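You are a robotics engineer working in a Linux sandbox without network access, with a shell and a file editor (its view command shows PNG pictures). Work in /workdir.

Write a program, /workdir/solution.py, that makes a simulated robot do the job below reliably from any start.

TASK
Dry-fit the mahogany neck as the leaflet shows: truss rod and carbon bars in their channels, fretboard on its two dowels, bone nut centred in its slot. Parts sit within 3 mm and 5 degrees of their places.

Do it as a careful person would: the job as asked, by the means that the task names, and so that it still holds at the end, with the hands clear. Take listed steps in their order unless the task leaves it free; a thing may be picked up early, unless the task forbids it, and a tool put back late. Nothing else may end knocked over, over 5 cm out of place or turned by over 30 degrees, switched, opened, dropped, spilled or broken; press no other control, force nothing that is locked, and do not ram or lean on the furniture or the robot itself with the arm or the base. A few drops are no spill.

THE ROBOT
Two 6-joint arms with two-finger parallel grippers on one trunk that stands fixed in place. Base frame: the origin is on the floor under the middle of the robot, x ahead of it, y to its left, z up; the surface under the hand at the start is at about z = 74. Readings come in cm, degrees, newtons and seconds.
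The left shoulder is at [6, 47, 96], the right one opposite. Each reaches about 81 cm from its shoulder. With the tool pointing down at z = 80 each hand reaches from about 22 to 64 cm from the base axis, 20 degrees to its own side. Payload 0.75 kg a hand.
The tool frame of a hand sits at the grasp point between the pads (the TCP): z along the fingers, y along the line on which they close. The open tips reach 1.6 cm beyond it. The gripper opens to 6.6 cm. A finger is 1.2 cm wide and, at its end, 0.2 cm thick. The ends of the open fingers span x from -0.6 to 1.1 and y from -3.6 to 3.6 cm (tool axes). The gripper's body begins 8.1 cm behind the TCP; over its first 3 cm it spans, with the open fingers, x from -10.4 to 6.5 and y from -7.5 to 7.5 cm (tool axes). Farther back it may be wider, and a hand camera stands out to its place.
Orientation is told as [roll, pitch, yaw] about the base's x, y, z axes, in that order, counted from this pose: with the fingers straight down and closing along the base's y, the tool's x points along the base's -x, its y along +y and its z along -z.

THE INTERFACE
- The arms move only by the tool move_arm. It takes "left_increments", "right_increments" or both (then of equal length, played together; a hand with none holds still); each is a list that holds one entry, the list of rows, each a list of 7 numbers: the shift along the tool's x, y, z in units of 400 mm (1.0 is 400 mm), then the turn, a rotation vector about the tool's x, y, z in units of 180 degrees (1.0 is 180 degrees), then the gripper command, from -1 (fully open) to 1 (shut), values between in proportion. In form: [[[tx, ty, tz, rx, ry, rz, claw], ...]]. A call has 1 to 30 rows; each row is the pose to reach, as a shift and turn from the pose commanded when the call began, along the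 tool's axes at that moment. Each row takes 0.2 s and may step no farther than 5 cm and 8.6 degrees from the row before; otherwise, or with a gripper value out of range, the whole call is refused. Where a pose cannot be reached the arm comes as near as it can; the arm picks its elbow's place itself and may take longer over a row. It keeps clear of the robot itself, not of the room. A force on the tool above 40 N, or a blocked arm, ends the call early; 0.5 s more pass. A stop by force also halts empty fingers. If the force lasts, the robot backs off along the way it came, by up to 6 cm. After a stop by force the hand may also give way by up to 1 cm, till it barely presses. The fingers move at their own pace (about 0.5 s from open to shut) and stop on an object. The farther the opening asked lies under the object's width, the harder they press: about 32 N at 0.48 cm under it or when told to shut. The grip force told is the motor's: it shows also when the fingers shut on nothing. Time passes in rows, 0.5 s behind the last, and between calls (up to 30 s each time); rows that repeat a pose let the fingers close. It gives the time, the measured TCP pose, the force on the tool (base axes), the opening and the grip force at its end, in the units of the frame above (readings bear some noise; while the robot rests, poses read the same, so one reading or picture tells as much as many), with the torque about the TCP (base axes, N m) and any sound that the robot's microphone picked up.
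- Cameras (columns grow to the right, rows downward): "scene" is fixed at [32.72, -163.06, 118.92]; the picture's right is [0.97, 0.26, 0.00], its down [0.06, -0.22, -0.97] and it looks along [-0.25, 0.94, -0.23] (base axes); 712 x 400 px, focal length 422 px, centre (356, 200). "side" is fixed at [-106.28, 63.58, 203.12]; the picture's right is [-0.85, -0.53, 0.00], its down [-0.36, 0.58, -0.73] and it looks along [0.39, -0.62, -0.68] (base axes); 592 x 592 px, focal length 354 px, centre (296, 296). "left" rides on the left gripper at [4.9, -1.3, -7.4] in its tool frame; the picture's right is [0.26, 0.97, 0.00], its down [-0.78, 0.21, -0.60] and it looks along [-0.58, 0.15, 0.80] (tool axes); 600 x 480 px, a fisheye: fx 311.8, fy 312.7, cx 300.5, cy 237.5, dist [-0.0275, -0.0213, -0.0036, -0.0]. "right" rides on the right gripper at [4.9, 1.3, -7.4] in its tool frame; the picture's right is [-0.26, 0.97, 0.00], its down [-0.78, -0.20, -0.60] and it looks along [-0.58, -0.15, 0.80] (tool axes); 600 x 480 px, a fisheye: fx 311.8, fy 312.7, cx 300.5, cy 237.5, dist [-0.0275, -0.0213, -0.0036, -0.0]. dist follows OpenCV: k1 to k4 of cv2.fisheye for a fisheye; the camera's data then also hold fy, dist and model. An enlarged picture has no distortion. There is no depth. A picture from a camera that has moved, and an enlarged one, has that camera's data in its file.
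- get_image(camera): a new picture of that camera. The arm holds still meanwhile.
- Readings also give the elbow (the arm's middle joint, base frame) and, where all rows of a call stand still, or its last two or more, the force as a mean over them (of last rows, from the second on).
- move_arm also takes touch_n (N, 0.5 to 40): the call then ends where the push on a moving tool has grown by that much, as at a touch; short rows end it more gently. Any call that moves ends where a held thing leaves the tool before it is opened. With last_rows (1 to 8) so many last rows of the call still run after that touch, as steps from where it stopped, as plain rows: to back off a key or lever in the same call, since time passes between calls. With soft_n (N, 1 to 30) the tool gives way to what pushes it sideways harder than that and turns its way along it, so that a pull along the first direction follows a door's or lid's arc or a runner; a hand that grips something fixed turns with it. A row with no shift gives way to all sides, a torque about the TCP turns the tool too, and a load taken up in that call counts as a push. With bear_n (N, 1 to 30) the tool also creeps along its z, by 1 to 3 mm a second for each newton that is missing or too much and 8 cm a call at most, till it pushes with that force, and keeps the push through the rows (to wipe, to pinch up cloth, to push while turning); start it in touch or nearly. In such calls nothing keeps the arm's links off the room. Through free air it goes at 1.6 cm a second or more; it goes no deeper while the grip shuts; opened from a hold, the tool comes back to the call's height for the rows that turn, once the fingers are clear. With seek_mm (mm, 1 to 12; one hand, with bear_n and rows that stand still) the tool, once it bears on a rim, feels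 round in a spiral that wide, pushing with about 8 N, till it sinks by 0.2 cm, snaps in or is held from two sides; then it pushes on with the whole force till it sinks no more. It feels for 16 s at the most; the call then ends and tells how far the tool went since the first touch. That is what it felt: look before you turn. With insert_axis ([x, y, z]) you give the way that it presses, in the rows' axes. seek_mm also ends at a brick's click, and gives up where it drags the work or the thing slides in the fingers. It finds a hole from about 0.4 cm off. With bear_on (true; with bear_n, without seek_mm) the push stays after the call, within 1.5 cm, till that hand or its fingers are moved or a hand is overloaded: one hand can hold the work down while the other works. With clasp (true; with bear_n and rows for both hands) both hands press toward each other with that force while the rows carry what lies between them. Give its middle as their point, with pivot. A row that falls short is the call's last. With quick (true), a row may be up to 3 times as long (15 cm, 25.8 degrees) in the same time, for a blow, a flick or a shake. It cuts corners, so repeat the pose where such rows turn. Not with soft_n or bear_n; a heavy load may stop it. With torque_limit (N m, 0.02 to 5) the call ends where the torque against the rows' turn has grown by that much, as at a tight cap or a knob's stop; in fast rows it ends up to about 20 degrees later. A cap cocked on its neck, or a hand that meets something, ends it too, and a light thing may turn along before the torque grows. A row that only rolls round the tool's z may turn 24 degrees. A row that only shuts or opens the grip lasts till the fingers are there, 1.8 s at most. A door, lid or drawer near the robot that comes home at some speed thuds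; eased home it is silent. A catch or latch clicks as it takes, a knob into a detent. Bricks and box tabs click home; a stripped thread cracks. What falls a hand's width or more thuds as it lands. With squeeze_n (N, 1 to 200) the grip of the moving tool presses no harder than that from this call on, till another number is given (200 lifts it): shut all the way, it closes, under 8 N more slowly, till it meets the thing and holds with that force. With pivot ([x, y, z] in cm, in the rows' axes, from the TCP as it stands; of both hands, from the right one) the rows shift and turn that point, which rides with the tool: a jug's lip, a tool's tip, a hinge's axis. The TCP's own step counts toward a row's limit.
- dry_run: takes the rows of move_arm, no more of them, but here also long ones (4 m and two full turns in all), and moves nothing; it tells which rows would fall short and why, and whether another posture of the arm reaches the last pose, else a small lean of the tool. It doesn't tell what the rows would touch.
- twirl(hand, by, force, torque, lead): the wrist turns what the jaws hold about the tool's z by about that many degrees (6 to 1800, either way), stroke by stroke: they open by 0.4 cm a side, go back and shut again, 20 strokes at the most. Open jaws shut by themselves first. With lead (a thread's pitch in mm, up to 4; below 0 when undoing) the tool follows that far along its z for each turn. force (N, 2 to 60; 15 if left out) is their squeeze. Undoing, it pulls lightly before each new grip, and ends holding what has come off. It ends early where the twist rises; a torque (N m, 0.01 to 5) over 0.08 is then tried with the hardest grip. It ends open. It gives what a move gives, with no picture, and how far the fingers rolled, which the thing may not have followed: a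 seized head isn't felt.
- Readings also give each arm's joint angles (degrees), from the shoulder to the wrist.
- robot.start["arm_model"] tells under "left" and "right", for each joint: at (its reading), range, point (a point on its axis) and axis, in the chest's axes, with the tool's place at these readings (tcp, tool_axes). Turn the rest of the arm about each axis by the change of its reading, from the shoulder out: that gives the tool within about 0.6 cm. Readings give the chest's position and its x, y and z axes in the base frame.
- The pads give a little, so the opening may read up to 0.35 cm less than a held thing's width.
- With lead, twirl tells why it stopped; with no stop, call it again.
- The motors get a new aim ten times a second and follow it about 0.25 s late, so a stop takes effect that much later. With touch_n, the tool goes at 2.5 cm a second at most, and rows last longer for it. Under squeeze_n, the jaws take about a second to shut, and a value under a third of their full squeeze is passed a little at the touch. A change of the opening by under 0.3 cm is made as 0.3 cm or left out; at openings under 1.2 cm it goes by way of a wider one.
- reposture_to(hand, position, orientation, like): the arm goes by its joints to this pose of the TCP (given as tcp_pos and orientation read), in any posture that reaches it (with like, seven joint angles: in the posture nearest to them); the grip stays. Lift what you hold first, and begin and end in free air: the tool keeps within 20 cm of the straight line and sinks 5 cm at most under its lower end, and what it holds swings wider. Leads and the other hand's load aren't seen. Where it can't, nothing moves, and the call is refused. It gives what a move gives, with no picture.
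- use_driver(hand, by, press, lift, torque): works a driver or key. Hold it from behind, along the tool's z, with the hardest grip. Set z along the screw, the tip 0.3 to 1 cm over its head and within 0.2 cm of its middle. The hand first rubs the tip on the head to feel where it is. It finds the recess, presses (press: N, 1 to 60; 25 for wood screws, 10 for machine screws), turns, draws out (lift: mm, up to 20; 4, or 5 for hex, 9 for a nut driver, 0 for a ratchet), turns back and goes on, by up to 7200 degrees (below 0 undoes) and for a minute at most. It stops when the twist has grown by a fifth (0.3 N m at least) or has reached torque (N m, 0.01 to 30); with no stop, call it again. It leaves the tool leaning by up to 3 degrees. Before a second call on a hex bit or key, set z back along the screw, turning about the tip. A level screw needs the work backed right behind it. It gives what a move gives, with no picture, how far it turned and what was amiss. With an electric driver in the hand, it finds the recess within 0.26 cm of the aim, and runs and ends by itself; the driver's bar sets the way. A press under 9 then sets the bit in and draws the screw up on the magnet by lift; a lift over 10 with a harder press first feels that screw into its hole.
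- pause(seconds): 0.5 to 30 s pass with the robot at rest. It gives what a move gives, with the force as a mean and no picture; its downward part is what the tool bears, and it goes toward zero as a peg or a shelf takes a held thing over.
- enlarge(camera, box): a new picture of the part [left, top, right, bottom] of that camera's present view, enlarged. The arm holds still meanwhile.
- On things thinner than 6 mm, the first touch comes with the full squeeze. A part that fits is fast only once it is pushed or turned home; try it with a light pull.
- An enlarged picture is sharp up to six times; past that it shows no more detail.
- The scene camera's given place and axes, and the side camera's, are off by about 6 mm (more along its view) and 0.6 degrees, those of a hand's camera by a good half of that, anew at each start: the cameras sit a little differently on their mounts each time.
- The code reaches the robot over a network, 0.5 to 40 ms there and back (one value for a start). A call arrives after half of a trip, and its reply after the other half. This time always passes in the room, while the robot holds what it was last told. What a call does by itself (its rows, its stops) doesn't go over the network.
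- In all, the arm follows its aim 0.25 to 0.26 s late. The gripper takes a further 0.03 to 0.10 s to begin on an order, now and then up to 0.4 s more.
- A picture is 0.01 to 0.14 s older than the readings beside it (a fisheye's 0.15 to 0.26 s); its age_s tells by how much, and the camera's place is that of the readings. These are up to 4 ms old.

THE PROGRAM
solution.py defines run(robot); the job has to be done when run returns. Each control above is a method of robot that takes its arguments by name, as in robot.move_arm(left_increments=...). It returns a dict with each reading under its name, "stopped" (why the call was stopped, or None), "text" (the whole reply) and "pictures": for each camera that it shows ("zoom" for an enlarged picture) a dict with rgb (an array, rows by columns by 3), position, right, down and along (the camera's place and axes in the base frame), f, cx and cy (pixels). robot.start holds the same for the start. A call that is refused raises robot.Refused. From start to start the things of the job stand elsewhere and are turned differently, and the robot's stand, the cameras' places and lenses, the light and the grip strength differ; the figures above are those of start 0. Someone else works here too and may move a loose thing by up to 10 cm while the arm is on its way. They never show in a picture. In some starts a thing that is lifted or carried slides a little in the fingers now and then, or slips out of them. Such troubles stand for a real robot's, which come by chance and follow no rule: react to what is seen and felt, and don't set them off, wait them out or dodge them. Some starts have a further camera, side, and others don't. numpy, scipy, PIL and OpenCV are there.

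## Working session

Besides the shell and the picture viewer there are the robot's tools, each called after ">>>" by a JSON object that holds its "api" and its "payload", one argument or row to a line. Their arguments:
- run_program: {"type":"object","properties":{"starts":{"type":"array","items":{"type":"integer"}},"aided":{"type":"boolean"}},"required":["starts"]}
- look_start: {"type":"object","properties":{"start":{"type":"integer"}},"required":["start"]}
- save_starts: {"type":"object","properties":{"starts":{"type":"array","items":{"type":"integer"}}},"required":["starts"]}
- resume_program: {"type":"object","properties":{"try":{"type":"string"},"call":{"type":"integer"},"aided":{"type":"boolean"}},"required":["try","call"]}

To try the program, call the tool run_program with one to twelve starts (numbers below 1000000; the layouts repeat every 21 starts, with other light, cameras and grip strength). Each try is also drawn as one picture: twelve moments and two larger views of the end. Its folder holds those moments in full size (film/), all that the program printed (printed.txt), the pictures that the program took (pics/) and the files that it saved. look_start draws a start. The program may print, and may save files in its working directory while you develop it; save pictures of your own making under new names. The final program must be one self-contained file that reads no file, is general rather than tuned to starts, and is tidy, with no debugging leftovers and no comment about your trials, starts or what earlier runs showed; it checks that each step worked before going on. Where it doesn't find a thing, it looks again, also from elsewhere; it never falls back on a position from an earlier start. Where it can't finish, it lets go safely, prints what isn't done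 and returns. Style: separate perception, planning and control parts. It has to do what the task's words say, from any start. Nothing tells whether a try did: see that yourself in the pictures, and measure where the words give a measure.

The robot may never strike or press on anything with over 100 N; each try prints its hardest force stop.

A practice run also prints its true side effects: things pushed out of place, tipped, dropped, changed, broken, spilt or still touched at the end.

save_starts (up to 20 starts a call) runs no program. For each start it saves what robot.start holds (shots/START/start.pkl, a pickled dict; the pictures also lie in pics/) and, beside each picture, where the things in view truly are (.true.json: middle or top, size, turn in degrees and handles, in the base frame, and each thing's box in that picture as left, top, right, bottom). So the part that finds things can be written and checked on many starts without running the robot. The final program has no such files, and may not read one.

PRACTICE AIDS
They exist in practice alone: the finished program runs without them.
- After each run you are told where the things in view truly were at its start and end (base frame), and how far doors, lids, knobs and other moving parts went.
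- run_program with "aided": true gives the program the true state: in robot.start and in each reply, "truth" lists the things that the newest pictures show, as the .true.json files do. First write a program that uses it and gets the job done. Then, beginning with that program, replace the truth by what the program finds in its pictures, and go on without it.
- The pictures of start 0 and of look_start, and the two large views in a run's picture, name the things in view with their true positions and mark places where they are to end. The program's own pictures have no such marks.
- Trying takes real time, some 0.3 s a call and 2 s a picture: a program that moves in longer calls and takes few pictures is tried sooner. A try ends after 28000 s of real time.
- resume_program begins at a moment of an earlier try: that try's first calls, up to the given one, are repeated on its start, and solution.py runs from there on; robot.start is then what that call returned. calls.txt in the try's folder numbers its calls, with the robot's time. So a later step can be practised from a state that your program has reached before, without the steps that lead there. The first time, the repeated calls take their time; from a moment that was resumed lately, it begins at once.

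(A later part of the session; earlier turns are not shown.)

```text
truly, at the end (base frame, cm): blue truss rod middle [48.0, -30.8, 76.6], turned -90.0 degrees; carbon bar middle [46.9, -28.9, 76.7], turned -90.0 degrees; carbon bar middle [49.2, -28.9, 76.7], turned -90.0 degrees; dotted fretboard middle [48.0, -28.9, 77.4], turned -90.0 degrees; black dowel middle [49.2, -7.2, 76.8], turned -112.0 degrees; bone top nut middle [47.9, -5.1, 77.4], turned -180.0 degrees; brown pickup box right lid wing middle [33.3, 35.7, 74.1], turned to 0.0 degrees (shut 90.0, open 0.0); brown pickup box right back ear middle [32.2, 46.4, 74.1], turned to 0.0 degrees (shut 90.0, open 0.0); rod rest middle [36.4, -25.8, 74.8], turned -90.0 degrees; brown pickup box right side middle [32.2, 57.2, 74.1], turned to 0.0 degrees (shut 90.0, open 0.0); brown pickup box lid middle [44.5, 36.0, 74.1], turned to 0.0 degrees (shut 90.0, open 0.0); brown pickup box back wall middle [44.5, 46.3, 74.1], turned to -0.0 degrees (shut 90.0, open 0.0); gold speed knob middle [32.7, -62.3, 76.5], turned 90.0 degrees; brown pickup box lid flap middle [44.5, 26.2, 74.1], turned to 0.0 degrees (shut 90.0, open 0.0); gold speed knob middle [38.5, -62.3, 76.5], turned 90.0 degrees; brown pickup box middle [44.5, 57.2, 74.1], turned -180.0 degrees
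truly, parts that move: brown pickup box lid flap turns from 90 (shut) to 0 (open) degrees: 0 at the start, 0 to 0 on the way, 0 at the end; brown pickup box lid turns from 90 (shut) to 0 (open) degrees: 0 at the start, 0 to 0 on the way, 0 at the end; brown pickup box right lid wing turns from 90 (shut) to 0 (open) degrees: 0 at the start, 0 to 0 on the way, 0 at the end; brown pickup box left lid wing turns from 90 (shut) to 0 (open) degrees: 0 at the start, 0 to 0 on the way, 0 at the end; brown pickup box back wall turns from 90 (shut) to 0 (open) degrees: -0 at the start, -0 to -0 on the way, -0 at the end; brown pickup box right back ear turns from 90 (shut) to 0 (open) degrees: 0 at the start, 0 to 0 on the way, 0 at the end; brown pickup box right side turns from 90 (shut) to 0 (open) degrees: 0 at the start, 0 to 0 on the way, 0 at the end; brown pickup box left back ear turns from 90 (shut) to 0 (open) degrees: 0 at the start, 0 to 0 on the way, 0 at the end

start 130: the program ran to its end; ended at 1335 s after 907 calls; force stops 0; side effects: none; picture: runs/042_start130/film.png
truly, at the start (base frame, cm): blue truss rod middle [47.5, -21.4, 75.8], turned -93.0 degrees; carbon bar middle [39.1, -21.0, 75.7], turned -93.0 degrees; carbon bar middle [43.3, -21.2, 75.7], turned -93.0 degrees; dotted fretboard middle [73.1, -19.6, 75.7], turned -85.0 degrees; black dowel middle [35.5, 1.7, 74.9], turned -36.0 degrees; black dowel middle [44.1, 4.2, 74.9], turned 38.0 degrees; bone top nut middle [36.3, 17.8, 74.6], turned 97.0 degrees; rod rest middle [43.3, -21.2, 74.8], turned -93.0 degrees; dowel block middle [44.5, 14.0, 75.0], turned -90.0 degrees; mahogany neck middle [58.0, -10.4, 76.0], turned -90.0 degrees; gold speed knob middle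 [42.7, -52.3, 76.5], turned 90.0 degrees; gold speed knob middle [48.5, -52.3, 76.5], turned 90.0 degrees
truly, at the end (base frame, cm): blue truss rod middle [58.0, -20.8, 76.6], turned -90.0 degrees; carbon bar middle [56.8, -18.9, 76.7], turned -90.0 degrees; carbon bar middle [59.1, -18.9, 76.7], turned -90.0 degrees; dotted fretboard middle [57.9, -19.0, 77.4], turned -90.0 degrees; black dowel middle [59.2, 2.8, 76.8], turned -9.0 degrees; bone top nut middle [57.9, 4.8, 77.4], turned 0.0 degrees; gold speed knob middle [42.7, -52.3, 76.5], turned 90.0 degrees; brown pickup box right lid wing middle [43.2, 45.7, 74.1], turned to 0.0 degrees (shut 90.0, open 0.0); gold speed knob middle [42.7, -57.5, 76.5], turned 90.0 degrees; brown pickup box right back ear middle [42.2, 56.4, 74.1], turned to 0.0 degrees (shut 90.0, open 0.0); gold speed knob middle [48.5, -52.3, 76.5], turned 90.0 degrees; rod rest middle [43.0, -21.2, 74.8], turned -92.0 degrees; cream switch tip middle [48.5, -57.5, 77.0], turned 90.0 degrees; gold speed knob middle [42.7, -62.7, 76.5], turned 90.0 degrees; brown pickup box lid flap middle [54.5, 36.2, 74.1], turned to 0.0 degrees (shut 90.0, open 0.0); thumbwheel post middle [54.3, -52.5, 76.5], turned 90.0 degrees
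truly, parts that move: brown pickup box right lid wing turns from 90 (shut) to 0 (open) degrees: 0 at the start, 0 to 0 on the way, 0 at the end; brown pickup box right back ear turns from 90 (shut) to 0 (open) degrees: 0 at the start, 0 to 0 on the way, 0 at the end; brown pickup box lid flap turns from 90 (shut) to 0 (open) degrees: 0 at the start, 0 to 0 on the way, 0 at the end; brown pickup box lid turns from 90 (shut) to 0 (open) degrees: 0 at the start, 0 to 0 on the way, 0 at the end; brown pickup box right side turns from 90 (shut) to 0 (open) degrees: 0 at the start, 0 to 0 on the way, 0 at the end; brown pickup box back wall turns from 90 (shut) to 0 (open) degrees: -0 at the start, -0 to -0 on the way, -0 at the end; brown pickup box left lid wing turns from 90 (shut) to 0 (open) degrees: 0 at the start, 0 to 0 on the way, 0 at the end
```

```bash
cd /workdir; for s in 112 133 127 107 108 110 115 117 121 123 125 130; do echo "== $s"; grep -E 'Setb|seated\.|Not fit|Error|etback' runs/042_start$s/out.txt | cut -c1-200; done
```

```text
== 112
Setback: no hand can reach there.
Setback: no hand can reach there.
Setback: no hand can reach there.
Setback: no hand can reach there.
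Setback: no hand can reach there.
Setback: no hand can reach there.
Not fitted: fretboard, nut.
== 133
Setback: the right hand has lost its part.
Setback: no hand can reach there.
Setback: no hand can reach there.
Setback: no hand can reach there.
Setback: no hand can reach there.
Setback: no hand can reach there.
Not fitted: fretboard, nut.
== 127
Setback: the right arm stopped: stopped in row 6 (right hand): the held thing left the tool; the commanded pose is now the measured one.
Setback: there is no room to grip the truss rod.
Setback: the truss rod is out of reach.
Setback: there is no room to grip the truss rod.
Setback: the truss rod is out of reach.
Setback: the truss rod is out of reach.
Not fitted: truss rod, carbon bar, dowel, fretboard, nut.
== 107
Setback: the dowel is not seated.
All parts are seated.
== 108
All parts are seated.
== 110
Setback: the right arm stopped: stopped in row 9 (right hand): the held thing left the tool; the commanded pose is now the measured one.
Setback: the fretboard was not found.
Setback: the fretboard was not found.
Setback: the fretboard was not found.
Setback: the right arm stopped: stopped in row 11 (right hand): the held thing left the tool; the commanded pose is now the measured one.
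Setback: the fretboard was not found.
Not fitted: fretboard, nut.
== 115
All parts are seated.
== 117
All parts are seated.
== 121
All parts are seated.
== 123
Setback: the nut is gripped too low.
All parts are seated.
== 125
All parts are seated.
== 130
All parts are seated.
```

```bash
cd /workdir && cat src/80_job*.py
```

```text
# ======================================================================================================
# The job: takes each part to its seat, and checks every step
# ======================================================================================================
class Fitter(Workshop):
    """Fits the parts in the leaflet's order. It keeps count of what it moves to get at them, so that nothing strays far."""
    PATIENCE = 12

    def __init__(self, robot):
        super().__init__(robot)
        self.rakes, self.shoves, self.pulled = 0, 0, 0.0

    def pick(self, part, transfer):
        """Takes a part and lifts it clear."""
        hand, kind, grasp = transfer.hand, part.kind, shifted(transfer.grasp["tool"], part.lift * Z)
        part.place, part.width, part.trials = transfer.start, transfer.grasp["width"], 0
        up = way_out(part.place @ grasp)
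        self.go(hand, shifted(part.place @ grasp, 3.5 * up))
        hand.busy = True
        hand.grip(roomy_width(part.place @ grasp, part.width, self.solids(part)))
        marks = point(grasp, TIP) + np.outer((0, 0.2, -0.2), kind.shape.axis * kind.shape.size)
        slack = [(0.06, 0.06, 0.04), (0.1, 0.2, 0.1), (0.1, 0.2, 0.1)]
        self.measure(hand, part, marks, slack, kind.doubt, origin(part.place), to_grip=True)
        tool = part.place @ grasp
        if finger_room(tool, part.width, self.solids(part)) < -0.1:
            raise Trouble(f"there is no room to grip the {kind.name}")
        tips = np.array([(x, side * hand.opening / 2, TIP_Z) for x in TIP_X for side in (-1, 1)])
        above = 0.9 + part.width * abs(tool[2, 1])
        hand.glide(shifted(tool, above * up))
        hand.settle(tips, carry(tool, tips) + above * up, np.full(tips.shape, 0.1), up)
        hand.nudge(np.outer(np.linspace(0, -above, 5)[1:], up))
        hand.settle(tips, carry(tool, tips), np.tile((0.08, 0.08, 0.05), (4, 1)), up, first=0)
        slip = twist_between(inverse(grasp), inverse(hand.tool) @ part.place, TIP) * (1, 0, 1, 0, 1, 0)
        hand.grip(0)
        hold = twisted(inverse(grasp), slip, TIP)
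        hand.held, part.hold, part.home = part, flush_hold(hold, kind.shape) if any(kind.cants) else hold, part.place
        self.note("gripped", hand, part)
        self.check_grip(hand)
        hand.rise(2.5 + part.overhang, up)
        self.check_grip(hand)

    def check_grip(self, hand):
        part = hand.held
        if not part or hand.opening < max(0.6 * part.width - 0.1, part.width - 1):
            hand.held = None
            raise Trouble(f"the {hand.side} hand has lost its part")

    def measure_held(self, hand, marks):
        self.check_grip(hand)
        part, turned = hand.held, np.kron(np.eye(2), hand.tool[:3, :3])
        part.place = hand.tool @ part.hold
        doubt = turned @ np.diag(part.kind.looseness ** 2) @ turned.T
        self.measure(hand, part, marks, part.kind.slack, doubt, point(hand.tool, TIP))

    def release(self, hand):
        part, hand.held = hand.held, None
        part.place = hand.tool @ part.hold
        hand.grip(open_width(part.width))
        hand.rise(3.5, way_out(hand.tool))

    def marks(self, hand, kind, goal):
        """A kind's marks; of a long one, the first is at the end that the other hand sees best."""
        marks = np.array(kind.marks, float)
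        if kind.long and point(goal, marks[0])[1] * self.end_of(hand) > point(goal, marks[1])[1] * self.end_of(hand):
            marks[:2] = marks[1::-1]
        return marks

    def offsets(self, part, goal, marks):
        offsets = carry(part.place, marks) - carry(goal, marks)
        self.note("offsets", part, offsets)
        return offsets

    def hover(self, hand, place, marks, height, scale):
        """Settles the held part so far above a place."""
        part = hand.held
        hand.settle(carry(part.hold, marks), carry(place, marks) + height * Z, scale * np.array(part.kind.slack))

    def line_up(self, hand, place, marks):
        """Brings the held part close above a place, till the pictures agree that it is there."""
        part = hand.held
        height = 0.35 if part.kind.long else 0.7
        for _ in range(3):
            hand.glide(shifted(place, (height + 0.35) * Z) @ inverse(part.hold))
            self.hover(hand, place, marks, height, 3)
            expected = part.hold
            self.measure_held(hand, marks)
            if norm(carry(part.hold, marks) - carry(expected, marks)).max() < (0.45 if part.kind.long else 0.25):
                return

    def set_down(self, hand, place):
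        """Lays the held part on a free place."""
        part = hand.held
        marks = self.marks(hand, part.kind, place)
        place = canted(hand, place, point(place, marks[0]))
        self.go(hand, shifted(place, (2 + part.overhang) * Z) @ inverse(part.hold))
        with suppress(Trouble):
            self.measure_held(hand, marks)
        self.check_grip(hand)
        hand.glide(shifted(place, 0.9 * Z) @ inverse(part.hold))
        self.hover(hand, place, marks, 0.5, 3)
        hand.nudge(np.outer(np.arange(1, 8) * 0.1, -Z))
        self.release(hand)

    def room_to_sink(self, hand, goal):
        """How far the held part can go down to its goal before the fingers touch something."""
        part = hand.held
        grip = point(inverse(part.hold), TIP)
        drop = max(0, point(part.place, grip)[2] - point(goal, grip)[2])
        return drop - min(drop, release_height(shifted(hand.tool, -drop * Z), part.width, self.solids(part), drop))

    def rock_in(self, hand, goal, marks, onward):
        """Rocks a rod or bar down if it has found its groove; tells whether it will drop into place when it is let go."""
        part, kind = hand.held, hand.held.kind
        self.measure_held(hand, marks)
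        offsets = self.offsets(part, goal, marks)
        for _ in range(2 if offsets[0, 2] < kind.seat - 0.15 and abs(offsets[0] @ kind.across) < 0.25 else 0):
            slide = onward * (0.22 - offsets[0] @ onward)
            depth = self.room_to_sink(hand, goal) + 0.25
            hand.nudge(np.vstack([np.linspace(0, slide, 5)[1:], slide + wiggle(kind.across, depth)]))
            self.measure_held(hand, marks)
            offsets = self.offsets(part, goal, marks)
            if np.all(offsets[:, 2] < (0.65 * kind.seat, kind.seat + 0.75)) and abs(offsets[:, :2]).max() < 0.25:
                return True
        return False

    def push_in(self, hand, goal, marks):
        """Pushes a small part down from above its seat, and tells whether it is well in. For a dowel, that is felt."""
        part, kind = hand.held, hand.held.kind
        if kind.backoff:
            hand.slide(kind.backoff * kind.onward)
        part.place = hand.tool @ part.hold
        foot = point(part.place, (0, 0, marks[0, 2]))
        above = origin(part.place)[2] - origin(goal)[2] - kind.seat
        depth = self.room_to_sink(hand, goal)
        if kind is NUT_KIND:
            depth = max(depth, above + 0.12) + 0.1
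        inside = hand.sink(foot, depth, kind.across, 0.3, kind.firmness, above + 0.2) - above
        self.note("inside", round(inside, 2))
        if kind is DOWEL_KIND:
            return inside > 0.45
        for _ in range(3 if inside > 0.04 else 0):
            self.measure_held(hand, marks)
            offsets = self.offsets(part, goal, marks)
            height = offsets[:2, 2].mean()
            if height > kind.seat - 0.08 or abs(offsets[:2, 1]).max() > (0.15 if height > 0.17 else 0.3):
                return False
            if abs(offsets[0, 0]) < 0.12:
                return True
            hand.slide(-offsets[0, 0] * X)
        return False

    def thread_on(self, hand, goal, marks):
        """Steers the fretboard down once one of its holes is on a dowel; tells whether both have got there."""
        part, kind = hand.held, hand.held.kind
        for last in (False, False, False, True):
            self.measure_held(hand, marks)
            offsets = self.offsets(part, goal, marks)[:2]
            threaded = (offsets[:, 2] < kind.seat - 0.15) & (norm(offsets[:, :2]) < 0.25)
            if threaded.all() and offsets[:, 2].max() < kind.seat / 2:
                return True
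            if last or not threaded.any():
                return False
            slide = -X * offsets[~threaded, 0].sum() / 2
            depth = self.room_to_sink(hand, goal) + 0.1
            hand.nudge(np.vstack([np.linspace(0, slide, 3)[1:], slide + wiggle(kind.across, depth)]))

    def seat(self, hand, goal):
        """Offers the held part to its seat, one end first if it is long, till it is so far in that it can be let go."""
        part = hand.held
        kind, marks = part.kind, self.marks(hand, part.kind, goal)
        onward = unit(point(goal, marks[0]) - point(goal, marks[1])) if kind.onward is None else kind.onward
        self.go(hand, shifted(entry_pose(hand, goal, marks, onward), 1.5 * Z) @ inverse(part.hold))
        self.measure_held(hand, marks)
        entry = entry_pose(hand, goal, marks, onward)
        if not kind.long:
            lowest = shifted(entry, kind.backoff * onward - kind.seat * Z) @ inverse(part.hold)
            room = kind.seat - release_height(lowest, part.width, self.solids(part), 1)
            self.note("room", round(room, 2))
            if room < 0.02:
                part.lift = min(0.2, part.lift + 0.1)
                raise Trouble(f"the {kind.name} is gripped too low")
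        drift = np.zeros(3)
        for attempt in range(7):
            self.line_up(hand, entry, marks)
            if kind.long:
                aside, shifts = feeling(kind.across, attempt)
                self.hover(hand, shifted(entry, aside - drift), marks, 0.15, 1)
                self.offsets(Part(kind, hand.tool @ part.hold), entry, marks)
                hand.nudge(shifts)
                done = self.thread_on(hand, goal, marks) if kind is BOARD_KIND else self.rock_in(hand, goal, marks, onward)
            else:
                self.hover(hand, shifted(entry, scatter(kind.across, attempt)), marks, 0.2, 1)
                self.offsets(Part(kind, hand.tool @ part.hold), entry, marks)
                done = self.push_in(hand, goal, marks)
            if done:
                return self.release(hand)
            if kind is BOARD_KIND:
                drift = np.clip(drift + 0.5 * self.offsets(part, goal, marks)[0] * (1, 1, 0), -0.25, 0.25)
            hand.nudge(wiggle(kind.across, -1.0, 0.15)[1::2])
            hand.rise(kind.seat)
        for dowel in (other for other in self.parts if kind is BOARD_KIND and other.kind is DOWEL_KIND):
            dowel.goal = None
        raise Trouble(f"the {kind.name} does not go in")

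    def poise(self, hand, tool, opening):
        """Brings a hand's fingertips exactly to a tool pose."""
        self.go(hand, shifted(tool, 3.2 * Z))
        hand.grip(opening)
        self.look(hand)
        tips = np.array([(x, 0, TIP_Z) for x in TIP_X])
        hand.glide(shifted(tool, 0.8 * Z))
        hand.settle(tips, carry(tool, tips), np.tile((0.06, 0.06, 0.12), (2, 1)))

    def rake(self, edge, way, distance):
        """Sets shut fingertips down behind a point of a thing's upper edge, and draws it along; returns the hand."""
        tools = fingertip_poses([edge - gap * way - 0.45 * Z for gap in (0.7, 1.0, 1.3)], range(0, 360, 15))
        small = [solid.grown(0.2) for part in self.parts if not part.kind.long and part.place is not None
                 for solid in part.shape.solids_at(part.place)]
        hand, tool = plan_touch(self.hands, tools, 0, self.solids() + small, 0.12, (distance + 0.5) * way)
        self.poise(hand, tool, 0)
        hand.glide(shifted(tool, (free_travel(tool, 0, way, self.solids()) + distance) * way), 0.4, free=False)
        hand.glide(shifted(hand.tool, 0.4 * (Z - way)), free=False)
        hand.rise(3.5)
        hand.grip(FULL_OPENING)
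        return hand

    def pull(self, swing, distance):
        """Takes the fretboard's rest by the end of a cross bar, and swings it; returns the hand."""
        hand, tool = swing.plan_pull(self.hands, self.solids(), distance)
        self.poise(hand, tool, swing.OPENING)
        inward = min(1.0, free_travel(tool, swing.OPENING, -swing.way, self.solids()))
        hand.glide(shifted(tool, -inward * swing.way), 0.3, free=False)
        hand.grip(0)
        hand.glide(swing(hand.tool, distance), 0.4, free=False)
        hand.grip(swing.OPENING)
        hand.rise(4, -hand.tool[:3, 2])
        return hand

    def draw_nearer(self, part):
        """Swings one end of the fretboard toward the robot, on its rest or with it, if that helps; tells whether it does."""
        rest, hand, start = self.stands[BOARD_REST], self.nearer_hand(origin(part.place)), part.place
        swing, solids = Swing(rest, point(hand.calibration.mounting(), hand.linkage.shoulder)), self.solids(part, BOARD_REST)
        offsets = (carry(start, np.outer((-BOARD_SPAN, BOARD_SPAN), Y)) - origin(rest)) @ swing.way
        if abs(start[2, 3] - BOARD_REST.size[2] - 0.3) > 0.3 or abs(offsets).max() > 4.5:
            return False
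        board, bars = carry(start, BOARD.wires), carry(shifted(rest, 0.7 * swing.way), BOARD_REST.wires)
        raking = swing.room(board, 3.8 - offsets.clip(0).sum(), solids)
        pulling = swing.room(np.vstack([board, bars]), (7.5 - self.pulled) * (offsets[0] < 0.4), solids)
        pulling = swing.longest_pull(self.hands, self.solids(), pulling)
        options = [(0.0, 0.0, 0.0), *((0.3 + 0.3 * self.rakes, share * raking, 0.0) for share in (1, 0.7)),
                   *((0.8, share * pulling, share * pulling) for share in (1, 0.8))]
        costs = [effort + fetching_cost(self.hands, part.kind, swing(start, distance), solids + BOARD_REST.solids_at(swing(rest, pulled)))
                 for effort, distance, pulled in options]
        _, distance, pulled = options[np.argmin(costs)] if np.isfinite(min(costs)) else options[3 if pulling else 1]
        if distance < 0.5:
            return False
        self.rakes, self.pulled = self.rakes + (not pulled), self.pulled + pulled
        if pulled:
            hand = self.pull(swing, distance)
        else:
            y = 10 * np.sign(start[:3, 1] @ swing.along)
            edge = point(start, (-board_half_width(y) * np.sign(start[:3, 0] @ swing.way), y, 0.3))
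            hand = self.rake(edge, swing.way, distance * (BOARD_SPAN + 10) / (2 * BOARD_SPAN))
        self.stands[BOARD_REST] = swing(rest, pulled)
        part.place, *others = (swing(start, share * distance) for share in (1, 0.8, 0.6, 0.4, 0.2, 0))
        self.measure(hand, part, np.array(part.kind.marks), part.kind.slack, spread(0.5, 1.5), origin(part.place), others)
        if pulled:
            rest = part.place @ inverse(start) @ rest
            self.stands[BOARD_REST] = pose(origin(rest) * (1, 1, 0), levelled(rest))
        return True

    def heave(self, part):
        """Lifts the fretboard by its heel, while the other end may trail, and works it onto the neck; tells whether it can."""
        x, y, _ = origin(part.place)
        place = pose((0, y + 1, NECK_TOP + 0.75), turn(-22 * DEG * np.sign(x), Z))
        transfer = plan_transfer(self.hands, BOARD_BY_ITS_HEEL, part.place, place, self.solids(part), 0)
        self.note("plan", part, transfer)
        if not transfer.hand or abs(x) < 5:
            return False
        hand = transfer.hand
        self.pick(part, transfer)
        for aside, above in ((4.5, 3.8), (4.5, 0), (0, 0)):
            hand.glide(shifted(place, (aside * np.sign(x), 0, above)) @ inverse(part.hold), 0.6, free=False)
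        self.release(hand)
        hand.busy = False
        self.take_stock()
        return True

    def shove_block(self, part):
        """Shoves the dowel block away from a small part that is close beside it; tells whether it does."""
        block, body = self.stands.get(BLOCK), part.shape.solids_at(part.place)
        if block is None or self.shoves > 1 or clearance(carry(block, BLOCK.wires), body) > 1.3:
            return False
        sides = np.vstack([block[:3, :2].T, -block[:3, :2].T])
        way = sides[(sides @ (origin(block) - origin(part.place))).argmax()]
        middle = origin(block) - way * BLOCK.size[0] / 2 + Z * BLOCK.size[2] / 2
        edges = [middle + offset * np.cross(Z, way) for offset in signed(1, 2, 3)]
        edge = min(edges, key=lambda edge: norm(edge - middle) + 9 * (clearance(edge - 0.6 * way, body) < 0.7))
        if clearance(carry(shifted(block, 2.2 * way), BLOCK.wires), self.solids(BLOCK, part)) < 0.2:
            return False
        self.shoves += 1
        self.rake(edge + 0.12 * Z, way, 2.0)
        self.take_stock()
        return True

    def press(self, part, mark, depth, slide):
        """Presses a part down above one of its marks by some depth, and slides it."""
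        spot = point(part.place, (*(0.9 * mark[:2]), 0)) + Z * part.shape.size[2] / 2
        hand, tool = plan_touch(self.hands, fingertip_poses([spot + 0.25 * Z], range(0, 360, 15)), 0, self.solids(part))
        self.poise(hand, tool, 0)
        touch = point(hand.tool @ inverse(tool), spot + 0.25 * Z)
        hand.sink(touch, touch[2] - spot[2] + depth + 0.05, part.kind.across, 0.08, part.kind.firmness)
        if slide.any():
            hand.nudge([-0.15 * Z, -0.3 * Z])
            hand.slide(slide)
        hand.rise(3.5)
        hand.grip(2)
        return hand

    def straighten(self, nut):
        """Pushes a nut that leans, or stands beside its slot, back against the fretboard's end; returns the hand."""
        face = carry(nut.place, nut.shape.corners)[:, 1].max()
        return self.rake(np.array([origin(nut.place)[0], face, NECK_TOP + 0.85]), -Y, face - NUT_SLOT[1] + 0.2)

    def confirm(self, hand, part, goal):
        """Looks whether a part that was let go sits at its goal; presses it home if it stands proud or has slid."""
        kind, along = part.kind, goal[:3, 1] * (part.kind is not DOWEL_KIND)
        for extra in (0, 0.1, 0.2, 0.3, None):
            if kind is BAR_KIND and lies_flush(self.side_views(part, goal), goal, 0.2):
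                part.place = part.goal = goal
                return
            marks, last, part.place = self.marks(hand, kind, goal), part.place, goal
            hand.busy = True
            self.measure(hand, part, marks, kind.slack, kind.doubt, origin(goal), [last, *toppled(goal) * (kind is DOWEL_KIND)])
            hand.busy = False
            offsets = self.offsets(part, goal, marks)
            heights, slid = offsets[:, 2], offsets.mean(axis=0) @ along
            astray = abs(offsets - slid * along)[:, :2].max()
            if heights.min() < -0.3 or astray > (0.9 if kind is NUT_KIND else 0.45) or abs(slid) > 1.5:
                break
            askew = kind is NUT_KIND and nut_is_askew(offsets)
            if heights.max() < 0.18 and np.all(abs(offsets[:, :2]) < kind.tolerance) and not askew:
                part.goal = goal
                return
            if extra is None:
                break
            if askew:
                hand = self.straighten(part)
            else:
                slide = -slid * along * (abs(slid) > 0.15)
                hand = self.press(part, marks[heights[:2].argmax()], max(0, heights[:2].max()) + extra, slide)
        raise Trouble(f"the {kind.name} is not seated")

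    def stand_by(self, part):
        """Brings the hand that is nearer to a part to where it sees it."""
        hand = self.nearer_hand(origin(part.place))
        self.view_from(hand, origin(part.place), np.array([-10, 0, 20]))
        return hand

    def free_goals(self, kind):
        taken = [origin(part.goal) for part in self.parts if part.kind is kind and part.goal is not None]
        return [goal for goal in kind.goals if all(norm(origin(goal) - spot) > 0.5 for spot in taken)]

    def plan(self, part, start, goal, seat=None, limit=25.0):
        seat = part.kind.seat if seat is None else seat
        return plan_transfer(self.hands, part.kind, start, goal, self.solids(part), seat, limit)

    def places_for(self, part, attitude=UPRIGHT):
        """Free places for a part. On the rod's rest it keeps away from small parts that stand higher than that."""
        small = [solid for other in self.parts if not other.kind.long and other.place is not None
                 for solid in other.shape.solids_at(other.place) if solid.corners[:, 2].max() > ROD_REST.size[2] - 0.1]
        solids = self.solids(part) + [solid.grown(0.8) for solid in small if part.kind.long]
        return resting_places(part, self.stands.get(ROD_REST), solids, attitude)

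    def relay(self, part, goals, limit=25.0, attitude=UPRIGHT):
        """Moves a part to a place from which a goal costs less than the limit; tells whether there was one."""
        for place in self.places_for(part, attitude):
            if any(self.plan(part, place, goal, limit=limit).hand for goal in goals):
                transfer = self.plan(part, part.place, place, seat=0)
                if transfer.hand:
                    self.note("plan", part, transfer)
                    self.pick(part, transfer)
                    self.set_down(transfer.hand, transfer.goal)
                    part.place, transfer.hand.busy = place, False
                    return True
        return False

    def make_easier(self, part, goals, cost):
        """Does something that makes it easier to fetch a part; tells whether there was anything."""
        if part.kind is BOARD_KIND and self.draw_nearer(part):
            return True
        if self.relay(part, goals, min(25, cost - 1.5)):
            return True
        if part.fallen and np.isinf(cost) and self.relay(part, self.places_for(part)[:8], attitude=part.shape.stances[1][0]):
            return True
        if part.kind is BOARD_KIND and np.isinf(cost):
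            return self.heave(part)
        return not part.kind.long and self.shove_block(part)

    def advance(self, kind):
        """Seats one part of a kind, or makes that easier: by clearing it of small parts, or by moving it."""
        self.note("state")
        loose = [part for part in self.parts if part.goal is None and part.place is not None]
        goals = self.free_goals(kind)
        for part, goal in itertools.product((part for part in loose if part.kind is kind), goals):
            goal = part.nearest(goal)
            if part.engages(goal):
                part.trials += 1
                return self.confirm(self.stand_by(part), part, goal)
        options = [(self.plan(part, part.place, goal), part) for part in loose if part.kind is kind for goal in goals]
        if not options:
            raise Trouble(f"the {kind.name} was not found")
        transfer, part = min(options, key=lambda option: option[0].cost)
        for small in (small for small in loose if kind.long and not small.kind.long):
            if clearance(carry(small.place, small.shape.wires), part.shape.solids_at(part.place)) < 0.3:
                if self.relay(small, small.kind.goals):
                    return
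        if transfer.cost > kind.ease and self.make_easier(part, goals, transfer.cost):
            return
        self.note("plan", part, transfer)
        if not transfer.hand:
            raise Trouble(f"the {kind.name} is out of reach")
        self.pick(part, transfer)
        self.seat(transfer.hand, transfer.goal)
        self.confirm(transfer.hand, part, transfer.goal)

    def fit_all(self, kind):
        for _ in range(10):
            if not self.free_goals(kind):
                return
            self.advance(kind)
        raise Trouble(f"the {kind.name} does not get nearer to its seat")

    def put_back(self, hand):
        """Frees a hand: its part goes back to where it was, or to a free place."""
        part = hand.held
        solids = self.solids(part)
        free = self.places_for(part)
        places = (easiest_pose(hand, place, solids) for place in ((part.home, *free) if part.kind.long else (*free, part.home)))
        with suppress(Trouble):
            hand.rest()
            self.check_grip(hand)
            for place in itertools.islice((place for place in places if place is not None), 5):
                with suppress(Trouble):
                    hand.rise(1.5)
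                    return self.set_down(hand, place)
                self.check_grip(hand)
            hand.push(12, 8)
            self.release(hand)

    def let_go(self):
        """Puts down what the hands hold, and takes them away."""
        for hand in self.hands:
            if hand.held:
                self.put_back(hand)
            hand.held, hand.busy = None, False
        for hand in self.hands:
            with suppress(Trouble):
                self.park(hand)

    def work(self):
        """Does the job, and takes stock anew after each setback; returns the kinds that are left undone."""
        for _ in range(self.PATIENCE):
            try:
                self.take_stock()
                for kind in KINDS:
                    self.fit_all(kind)
                break
            except Trouble as trouble:
                print(f"Setback: {trouble}.")
            finally:
                self.let_go()
        return [kind for kind in KINDS if self.free_goals(kind)]


def run(robot):
    undone = Fitter(robot).work()
    print("Not fitted: " + ", ".join(kind.name for kind in undone) + "." if undone else "All parts are seated.")
```

```bash
cd /workdir && cat c.sh; grep -vE '^\s+land|  look|  cand' runs/042_start127/out.txt | cut -c1-260 | head -120
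```

```text
#!/bin/bash
# c.sh run start pattern : compact log lines
grep -E "$3" runs/$1_start$2/out.txt | sed -E 's/^\[ *([0-9]+) (c[0-9]+) [0-9]+s\]/\1 \2/; s/sup ([^/]*)[^(]*/\1 /; s/^ +land[^s]*//; s/ +sank//g; s/([[ (-])0\./\1./g; s/measure /m /; s/ d \[.*\] w/ w/' | cut -c1-${4:-160}
[  1 c6 13s] mount [-0.18 -0.24 0.03][0 0 0] ((0, 0, 0), np.float64(1.0))
[  2 c7 17s]   first right n1 sup 0.97/253 x 1.00/14 d [51.48  2.82 75.22  0.98 -1.09 -1.03] [] eye [ 33. -23. 104.]
[  3 c12 30s]   first right n1 sup 0.97/1118 x 0.97/89 d [-0.12  0.25 -0.04 -0.06 -0.47  0.12] [] eye [ -3. -26.  30.]
[ 12 c61 116s] mount [0.3 0.11 -0.17][-0.1 0.1 0.1] ((0, 0, 0), np.float64(0.9772727272727273))
[ 13 c62 119s]   first left n1 sup 0.97/327 x 0.82/11 d [51.19 -4.46 75.61  4.08 -1.76 -4.37] [] eye [ 33.   7. 103.]
[ 14 c67 131s]   first left n1 sup 0.93/916 x 1.00/127 d [-0.68  0.53  0.02  0.2   0.02  0.13] [] eye [-5. 18. 30.]
[ 24 c109 296s] found fretboard (11.90 1.92 1.62) y-1.6 p-0.0 r1.2
[ 26 c109 362s] found truss rod (-8.77 -9.50 1.91) y-4.3 p0.1 r0.0
[ 28 c109 391s] found carbon bar (-17.16 -8.81 1.70) y-4.3 p0.0 r-0.0
[ 30 c109 419s] found carbon bar (-12.94 -9.14 1.70) y-4.3 p0.0 r-0.1
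[ 34 c118 479s] inspect nut sup 0.95/301 x 0.88/73 (7.10 11.19 0.59) y166.2 p-0.4 r0.6 d  w 6.60 T[7.1 11.1 0.6] y-14 t0
[ 35 c118 479s] found nut (7.10 11.19 0.59) y166.2 p-0.4 r0.6
[ 39 c127 507s] inspect dowel sup 0.97/120 x 0.96/48 (-21.84 22.41 1.14) y36.6 p0.7 r0.2 d  w 6.60 T[-21.7 22.3 0.9] y208 t0
[ 40 c127 507s] found dowel (-21.84 22.41 1.14) y36.6 p0.7 r0.2
[ 44 c136 532s] inspect dowel sup 0.99/120 x 1.00/48 (-23.37 1.10 1.15) y31.6 p0.3 r0.4 d  w 6.60 T[-23.2 1.2 0.9] y-45 t0
[ 45 c136 532s] found dowel (-23.37 1.10 1.15) y31.6 p0.3 r0.4
[ 46 c136 532s] plan truss rod right cost 0.8 tip [0 0.47 0.15] z [0 0.34 -0.94] y [1 0 0] q [43 46 77 20 42 126] [36 60 48 18 60 120] to (0.00 -10.38 2.65) y-0.0
[ 50 c151 563s] measure truss rod sup 0.99/741 x 1.00/2 (-8.78 -9.50 1.91) y-4.4 p0.0 r0.1 d [-0.01 0 0][0 0.1 0] w 3.40 T[-8.8 -9.5 1.8] y-4 t0
[ 51 c157 571s] gripped 0.53 27N
[ 55 c170 602s] measure truss rod sup 0.98/322 x 0.83/18 (-0.30 -10.77 5.35) y-0.3 p-2.6 r1.0 d [-0.05 0.05 0.01][0.6 0 -0.1] w 0.53 T[-0.3 -10.8 5.4] y0 t3
[ 56 c174 611s] HALT right row 6 (right hand): the held thing left the tool; the commanded pose is now the meas [-7.3, -5.6, -0.1] [] tip [-0.07 -10.29 5.57]
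Setback: the right arm stopped: stopped in row 6 (right hand): the held thing left the tool; the commanded pose is now the measured one.
[ 74 c274 820s] found fretboard (11.91 1.91 1.63) y-1.6 p0.1 r1.7
[ 76 c274 826s] found truss rod (0.01 -10.92 3.17) y0.0 p-0.8 r0.1
[ 78 c274 831s] found carbon bar (-17.37 -8.86 1.74) y-4.5 p0.0 r0.0
[ 80 c274 836s] found carbon bar (-13.16 -9.16 1.70) y-4.5 p-0.1 r-0.0
[ 84 c284 883s] inspect nut sup 0.94/301 x 0.82/73 (7.10 11.19 0.59) y166.2 p-0.4 r0.9 d  w 6.60 T[7.1 11.1 0.6] y-14 t0
[ 85 c284 883s] found nut (7.10 11.19 0.59) y166.2 p-0.4 r0.9
[ 89 c293 904s] inspect dowel sup 0.97/120 x 0.98/48 (-21.84 22.39 1.09) y84.6 p0.4 r0.1 d  w 6.60 T[-21.7 22.3 0.9] y208 t0
[ 90 c293 904s] found dowel (-21.84 22.39 1.09) y84.6 p0.4 r0.1
[ 94 c303 930s] inspect dowel sup 0.28/120 x 0.48/48 (13.21 10.85 2.82) y83.8 p-14.0 r-3.0 d  w 6.60 T[-21.7 22.3 0.9] y208 t0
[ 98 c312 940s] inspect dowel sup 1.00/27 x 1.00/24 (13.25 5.49 1.14) y21.6 p-0.2 r-1.5 d  w 6.60 T[-23.2 1.2 0.9] y-45 t0
[102 c322 950s] inspect dowel sup 0.18/114 x 0.27/33 (-22.14 23.01 0.43) y-153.7 p85.4 r0.2 d  w 6.60 T[-21.7 22.3 0.9] y208 t0
[103 c322 950s] found dowel None
[104 c322 950s] plan truss rod right cost 2.0 tip [0 -1.53 0.15] z [0 0.34 -0.94] y [1 0 0] q [34 56 55 18 58 117] [35 56 54 19 57 117] to (0.00 -10.38 2.65) y-0.0
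[108 c337 969s] measure truss rod sup 0.99/421 x 1.00/2 (-0.01 -10.87 2.70) y-0.1 p-0.1 r0.1 d [-0.02 0.05 -0.47][0.7 0 -0.1] w 1.60 T[0 -10.9 2.6] y0 t0
Setback: there is no room to grip the truss rod.
[126 c432 1071s] found fretboard (11.91 1.89 1.60) y-1.6 p0.1 r2.0
[128 c432 1077s] found truss rod (0.00 -10.92 2.77) y0.0 p-0.1 r0.2
[130 c432 1082s] found carbon bar (-17.35 -8.84 1.68) y-4.6 p0.1 r-0.1
[132 c432 1087s] found carbon bar (-13.14 -9.17 1.69) y-4.5 p0.1 r-0.1
[136 c442 1120s] inspect nut sup 0.94/300 x 0.82/73 (7.09 11.19 0.60) y166.2 p-0.5 r1.0 d  w 6.60 T[7.1 11.1 0.6] y-14 t0
[137 c442 1120s] found nut (7.09 11.19 0.60) y166.2 p-0.5 r1.0
[141 c451 1133s] inspect dowel sup 0.97/120 x 0.98/48 (-21.84 22.40 1.13) y90.9 p0.6 r-0.3 d  w 6.60 T[-21.7 22.3 0.9] y208 t0
[142 c451 1133s] found dowel (-21.84 22.40 1.13) y90.9 p0.6 r-0.3
[146 c462 1151s] inspect dowel sup 0.25/120 x 0.50/48 (12.49 -16.53 2.79) y17.2 p6.6 r-10.5 d  w 6.56 T[-23.2 1.2 0.9] y-45 t0
[150 c471 1162s] inspect dowel sup 0.96/27 x 0.96/24 (12.79 -10.69 1.11) y36.9 p-0.5 r-1.5 d  w 6.56 T[-23.2 1.2 0.9] y-45 t0
[154 c481 1174s] inspect dowel sup 0.23/80 x 0.25/24 (13.55 16.86 2.24) y40.9 p3.8 r-5.4 d  w 6.60 T[-21.7 22.3 0.9] y208 t0 old
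[155 c481 1174s] found dowel None
[156 c481 1176s] plan truss rod NONE
Setback: the truss rod is out of reach.
[174 c575 1283s] found fretboard (11.90 1.90 1.62) y-1.6 p0.0 r1.4
[176 c575 1293s] found truss rod (0.02 -10.93 3.35) y-0.0 p-0.0 r0.0
[178 c575 1299s] found carbon bar (-17.35 -8.79 1.73) y-4.6 p-0.0 r-0.0
[180 c575 1306s] found carbon bar (-13.15 -9.16 1.70) y-4.6 p0.0 r0.0
[184 c584 1335s] inspect nut sup 0.94/303 x 0.83/75 (7.09 11.20 0.59) y166.2 p-0.4 r0.6 d  w 6.60 T[7.1 11.1 0.6] y-14 t0
[185 c584 1335s] found nut (7.09 11.20 0.59) y166.2 p-0.4 r0.6
[189 c593 1349s] inspect dowel sup 0.98/120 x 1.00/48 (-21.84 22.40 1.08) y84.9 p0.4 r0.2 d  w 6.60 T[-21.7 22.3 0.9] y208 t0
[190 c593 1349s] found dowel (-21.84 22.40 1.08) y84.9 p0.4 r0.2
[194 c602 1362s] inspect dowel sup 1.00/120 x 1.00/48 (-23.37 1.10 1.08) y30.0 p0.3 r0.4 d  w 6.60 T[-23.2 1.2 0.9] y-45 t0
[195 c602 1362s] found dowel (-23.37 1.10 1.08) y30.0 p0.3 r0.4
[196 c602 1362s] plan truss rod right cost 1.2 tip [0 0.47 0.15] z [0 0.34 -0.94] y [1 0 0] q [36 58 50 18 60 120] [36 60 48 18 60 120] to (0.00 -10.38 2.65) y-0.0
[200 c618 1382s] measure truss rod sup 0.85/419 x 0.67/3 (-0.01 -10.88 2.96) y0.0 p0.0 r-0.0 d [-0.02 0.05 -0.39][0.1 0 0.1] w 1.60 T[0 -10.9 2.6] y0 t0
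Setback: there is no room to grip the truss rod.
[218 c717 1506s] found fretboard (11.90 1.92 1.64) y-1.6 p-0.0 r0.8
[220 c717 1515s] found truss rod (0.02 -10.94 2.76) y0.0 p0.0 r0.1
[222 c717 1522s] found carbon bar (-17.36 -8.82 1.67) y-4.5 p-0.1 r-0.1
[224 c717 1527s] found carbon bar (-13.13 -9.14 1.65) y-4.5 p-0.2 r0.0
[228 c726 1557s] inspect nut sup 0.94/303 x 0.83/75 (7.09 11.18 0.59) y166.1 p-0.3 r0.7 d  w 6.60 T[7.1 11.1 0.6] y-14 t0
[229 c726 1557s] found nut (7.09 11.18 0.59) y166.1 p-0.3 r0.7
[233 c735 1569s] inspect dowel sup 0.96/120 x 0.96/48 (-21.85 22.42 1.08) y29.5 p0.3 r0.3 d  w 6.60 T[-21.7 22.3 0.9] y208 t0
[234 c735 1569s] found dowel (-21.85 22.42 1.08) y29.5 p0.3 r0.3
[238 c744 1582s] inspect dowel sup 0.20/120 x 0.23/48 (-4.39 36.69 2.25) y43.1 p-3.1 r9.6 d  w 6.60 T[-21.7 22.3 0.9] y208 t0
[242 c753 1591s] inspect dowel sup 1.00/120 x 1.00/48 (-23.34 1.09 1.04) y33.0 p0.6 r0.3 d  w 6.60 T[-23.2 1.2 0.9] y-45 t0
[243 c753 1591s] found dowel (-23.34 1.09 1.04) y33.0 p0.6 r0.3
[244 c753 1593s] plan truss rod NONE
Setback: the truss rod is out of reach.
[262 c845 1707s] found fretboard (11.90 1.90 1.60) y-1.6 p0.2 r1.6
[264 c845 1717s] found truss rod (0.00 -10.84 2.80) y0.0 p-0.1 r0.1
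[266 c845 1724s] found carbon bar (-17.36 -8.81 1.60) y-4.5 p-0.0 r0.0
[268 c845 1729s] found carbon bar (-13.14 -9.15 1.58) y-4.5 p0.1 r-0.1
[272 c855 1764s] inspect nut sup 0.94/300 x 0.83/72 (7.09 11.19 0.59) y166.2 p-0.4 r0.9 d  w 6.60 T[7.1 11.1 0.6] y-14 t0
[273 c855 1764s] found nut (7.09 11.19 0.59) y166.2 p-0.4 r0.9
[277 c864 1778s] inspect dowel sup 0.98/120 x 1.00/48 (-21.85 22.42 1.10) y28.6 p0.6 r0.2 d  w 6.60 T[-21.7 22.3 0.9] y208 t0
[278 c864 1778s] found dowel (-21.85 22.42 1.10) y28.6 p0.6 r0.2
[282 c873 1794s] inspect dowel sup 0.16/93 x 0.25/24 (13.51 16.75 2.41) y20.0 p10.9 r-13.0 d  w 6.60 T[-21.7 22.3 0.9] y208 t0
[286 c884 1810s] inspect dowel sup 0.25/120 x 0.50/48 (12.49 -16.43 2.80) y78.7 p-8.4 r-2.5 d  w 6.60 T[-21.7 22.3 0.9] y208 t0 old
[290 c893 1821s] inspect dowel sup 0.91/32 x 0.92/26 (12.74 -10.73 1.14) y38.5 p-0.4 r2.2 d  w 6.60 T[-21.7 22.3 0.9] y208 t0 old
[291 c893 1821s] found dowel (12.74 -10.73 1.14) y38.5 p-0.4 r2.2
[292 c893 1823s] plan truss rod NONE
Setback: the truss rod is out of reach.
Not fitted: truss rod, carbon bar, dowel, fretboard, nut.
[292 c896 1828s] END
```

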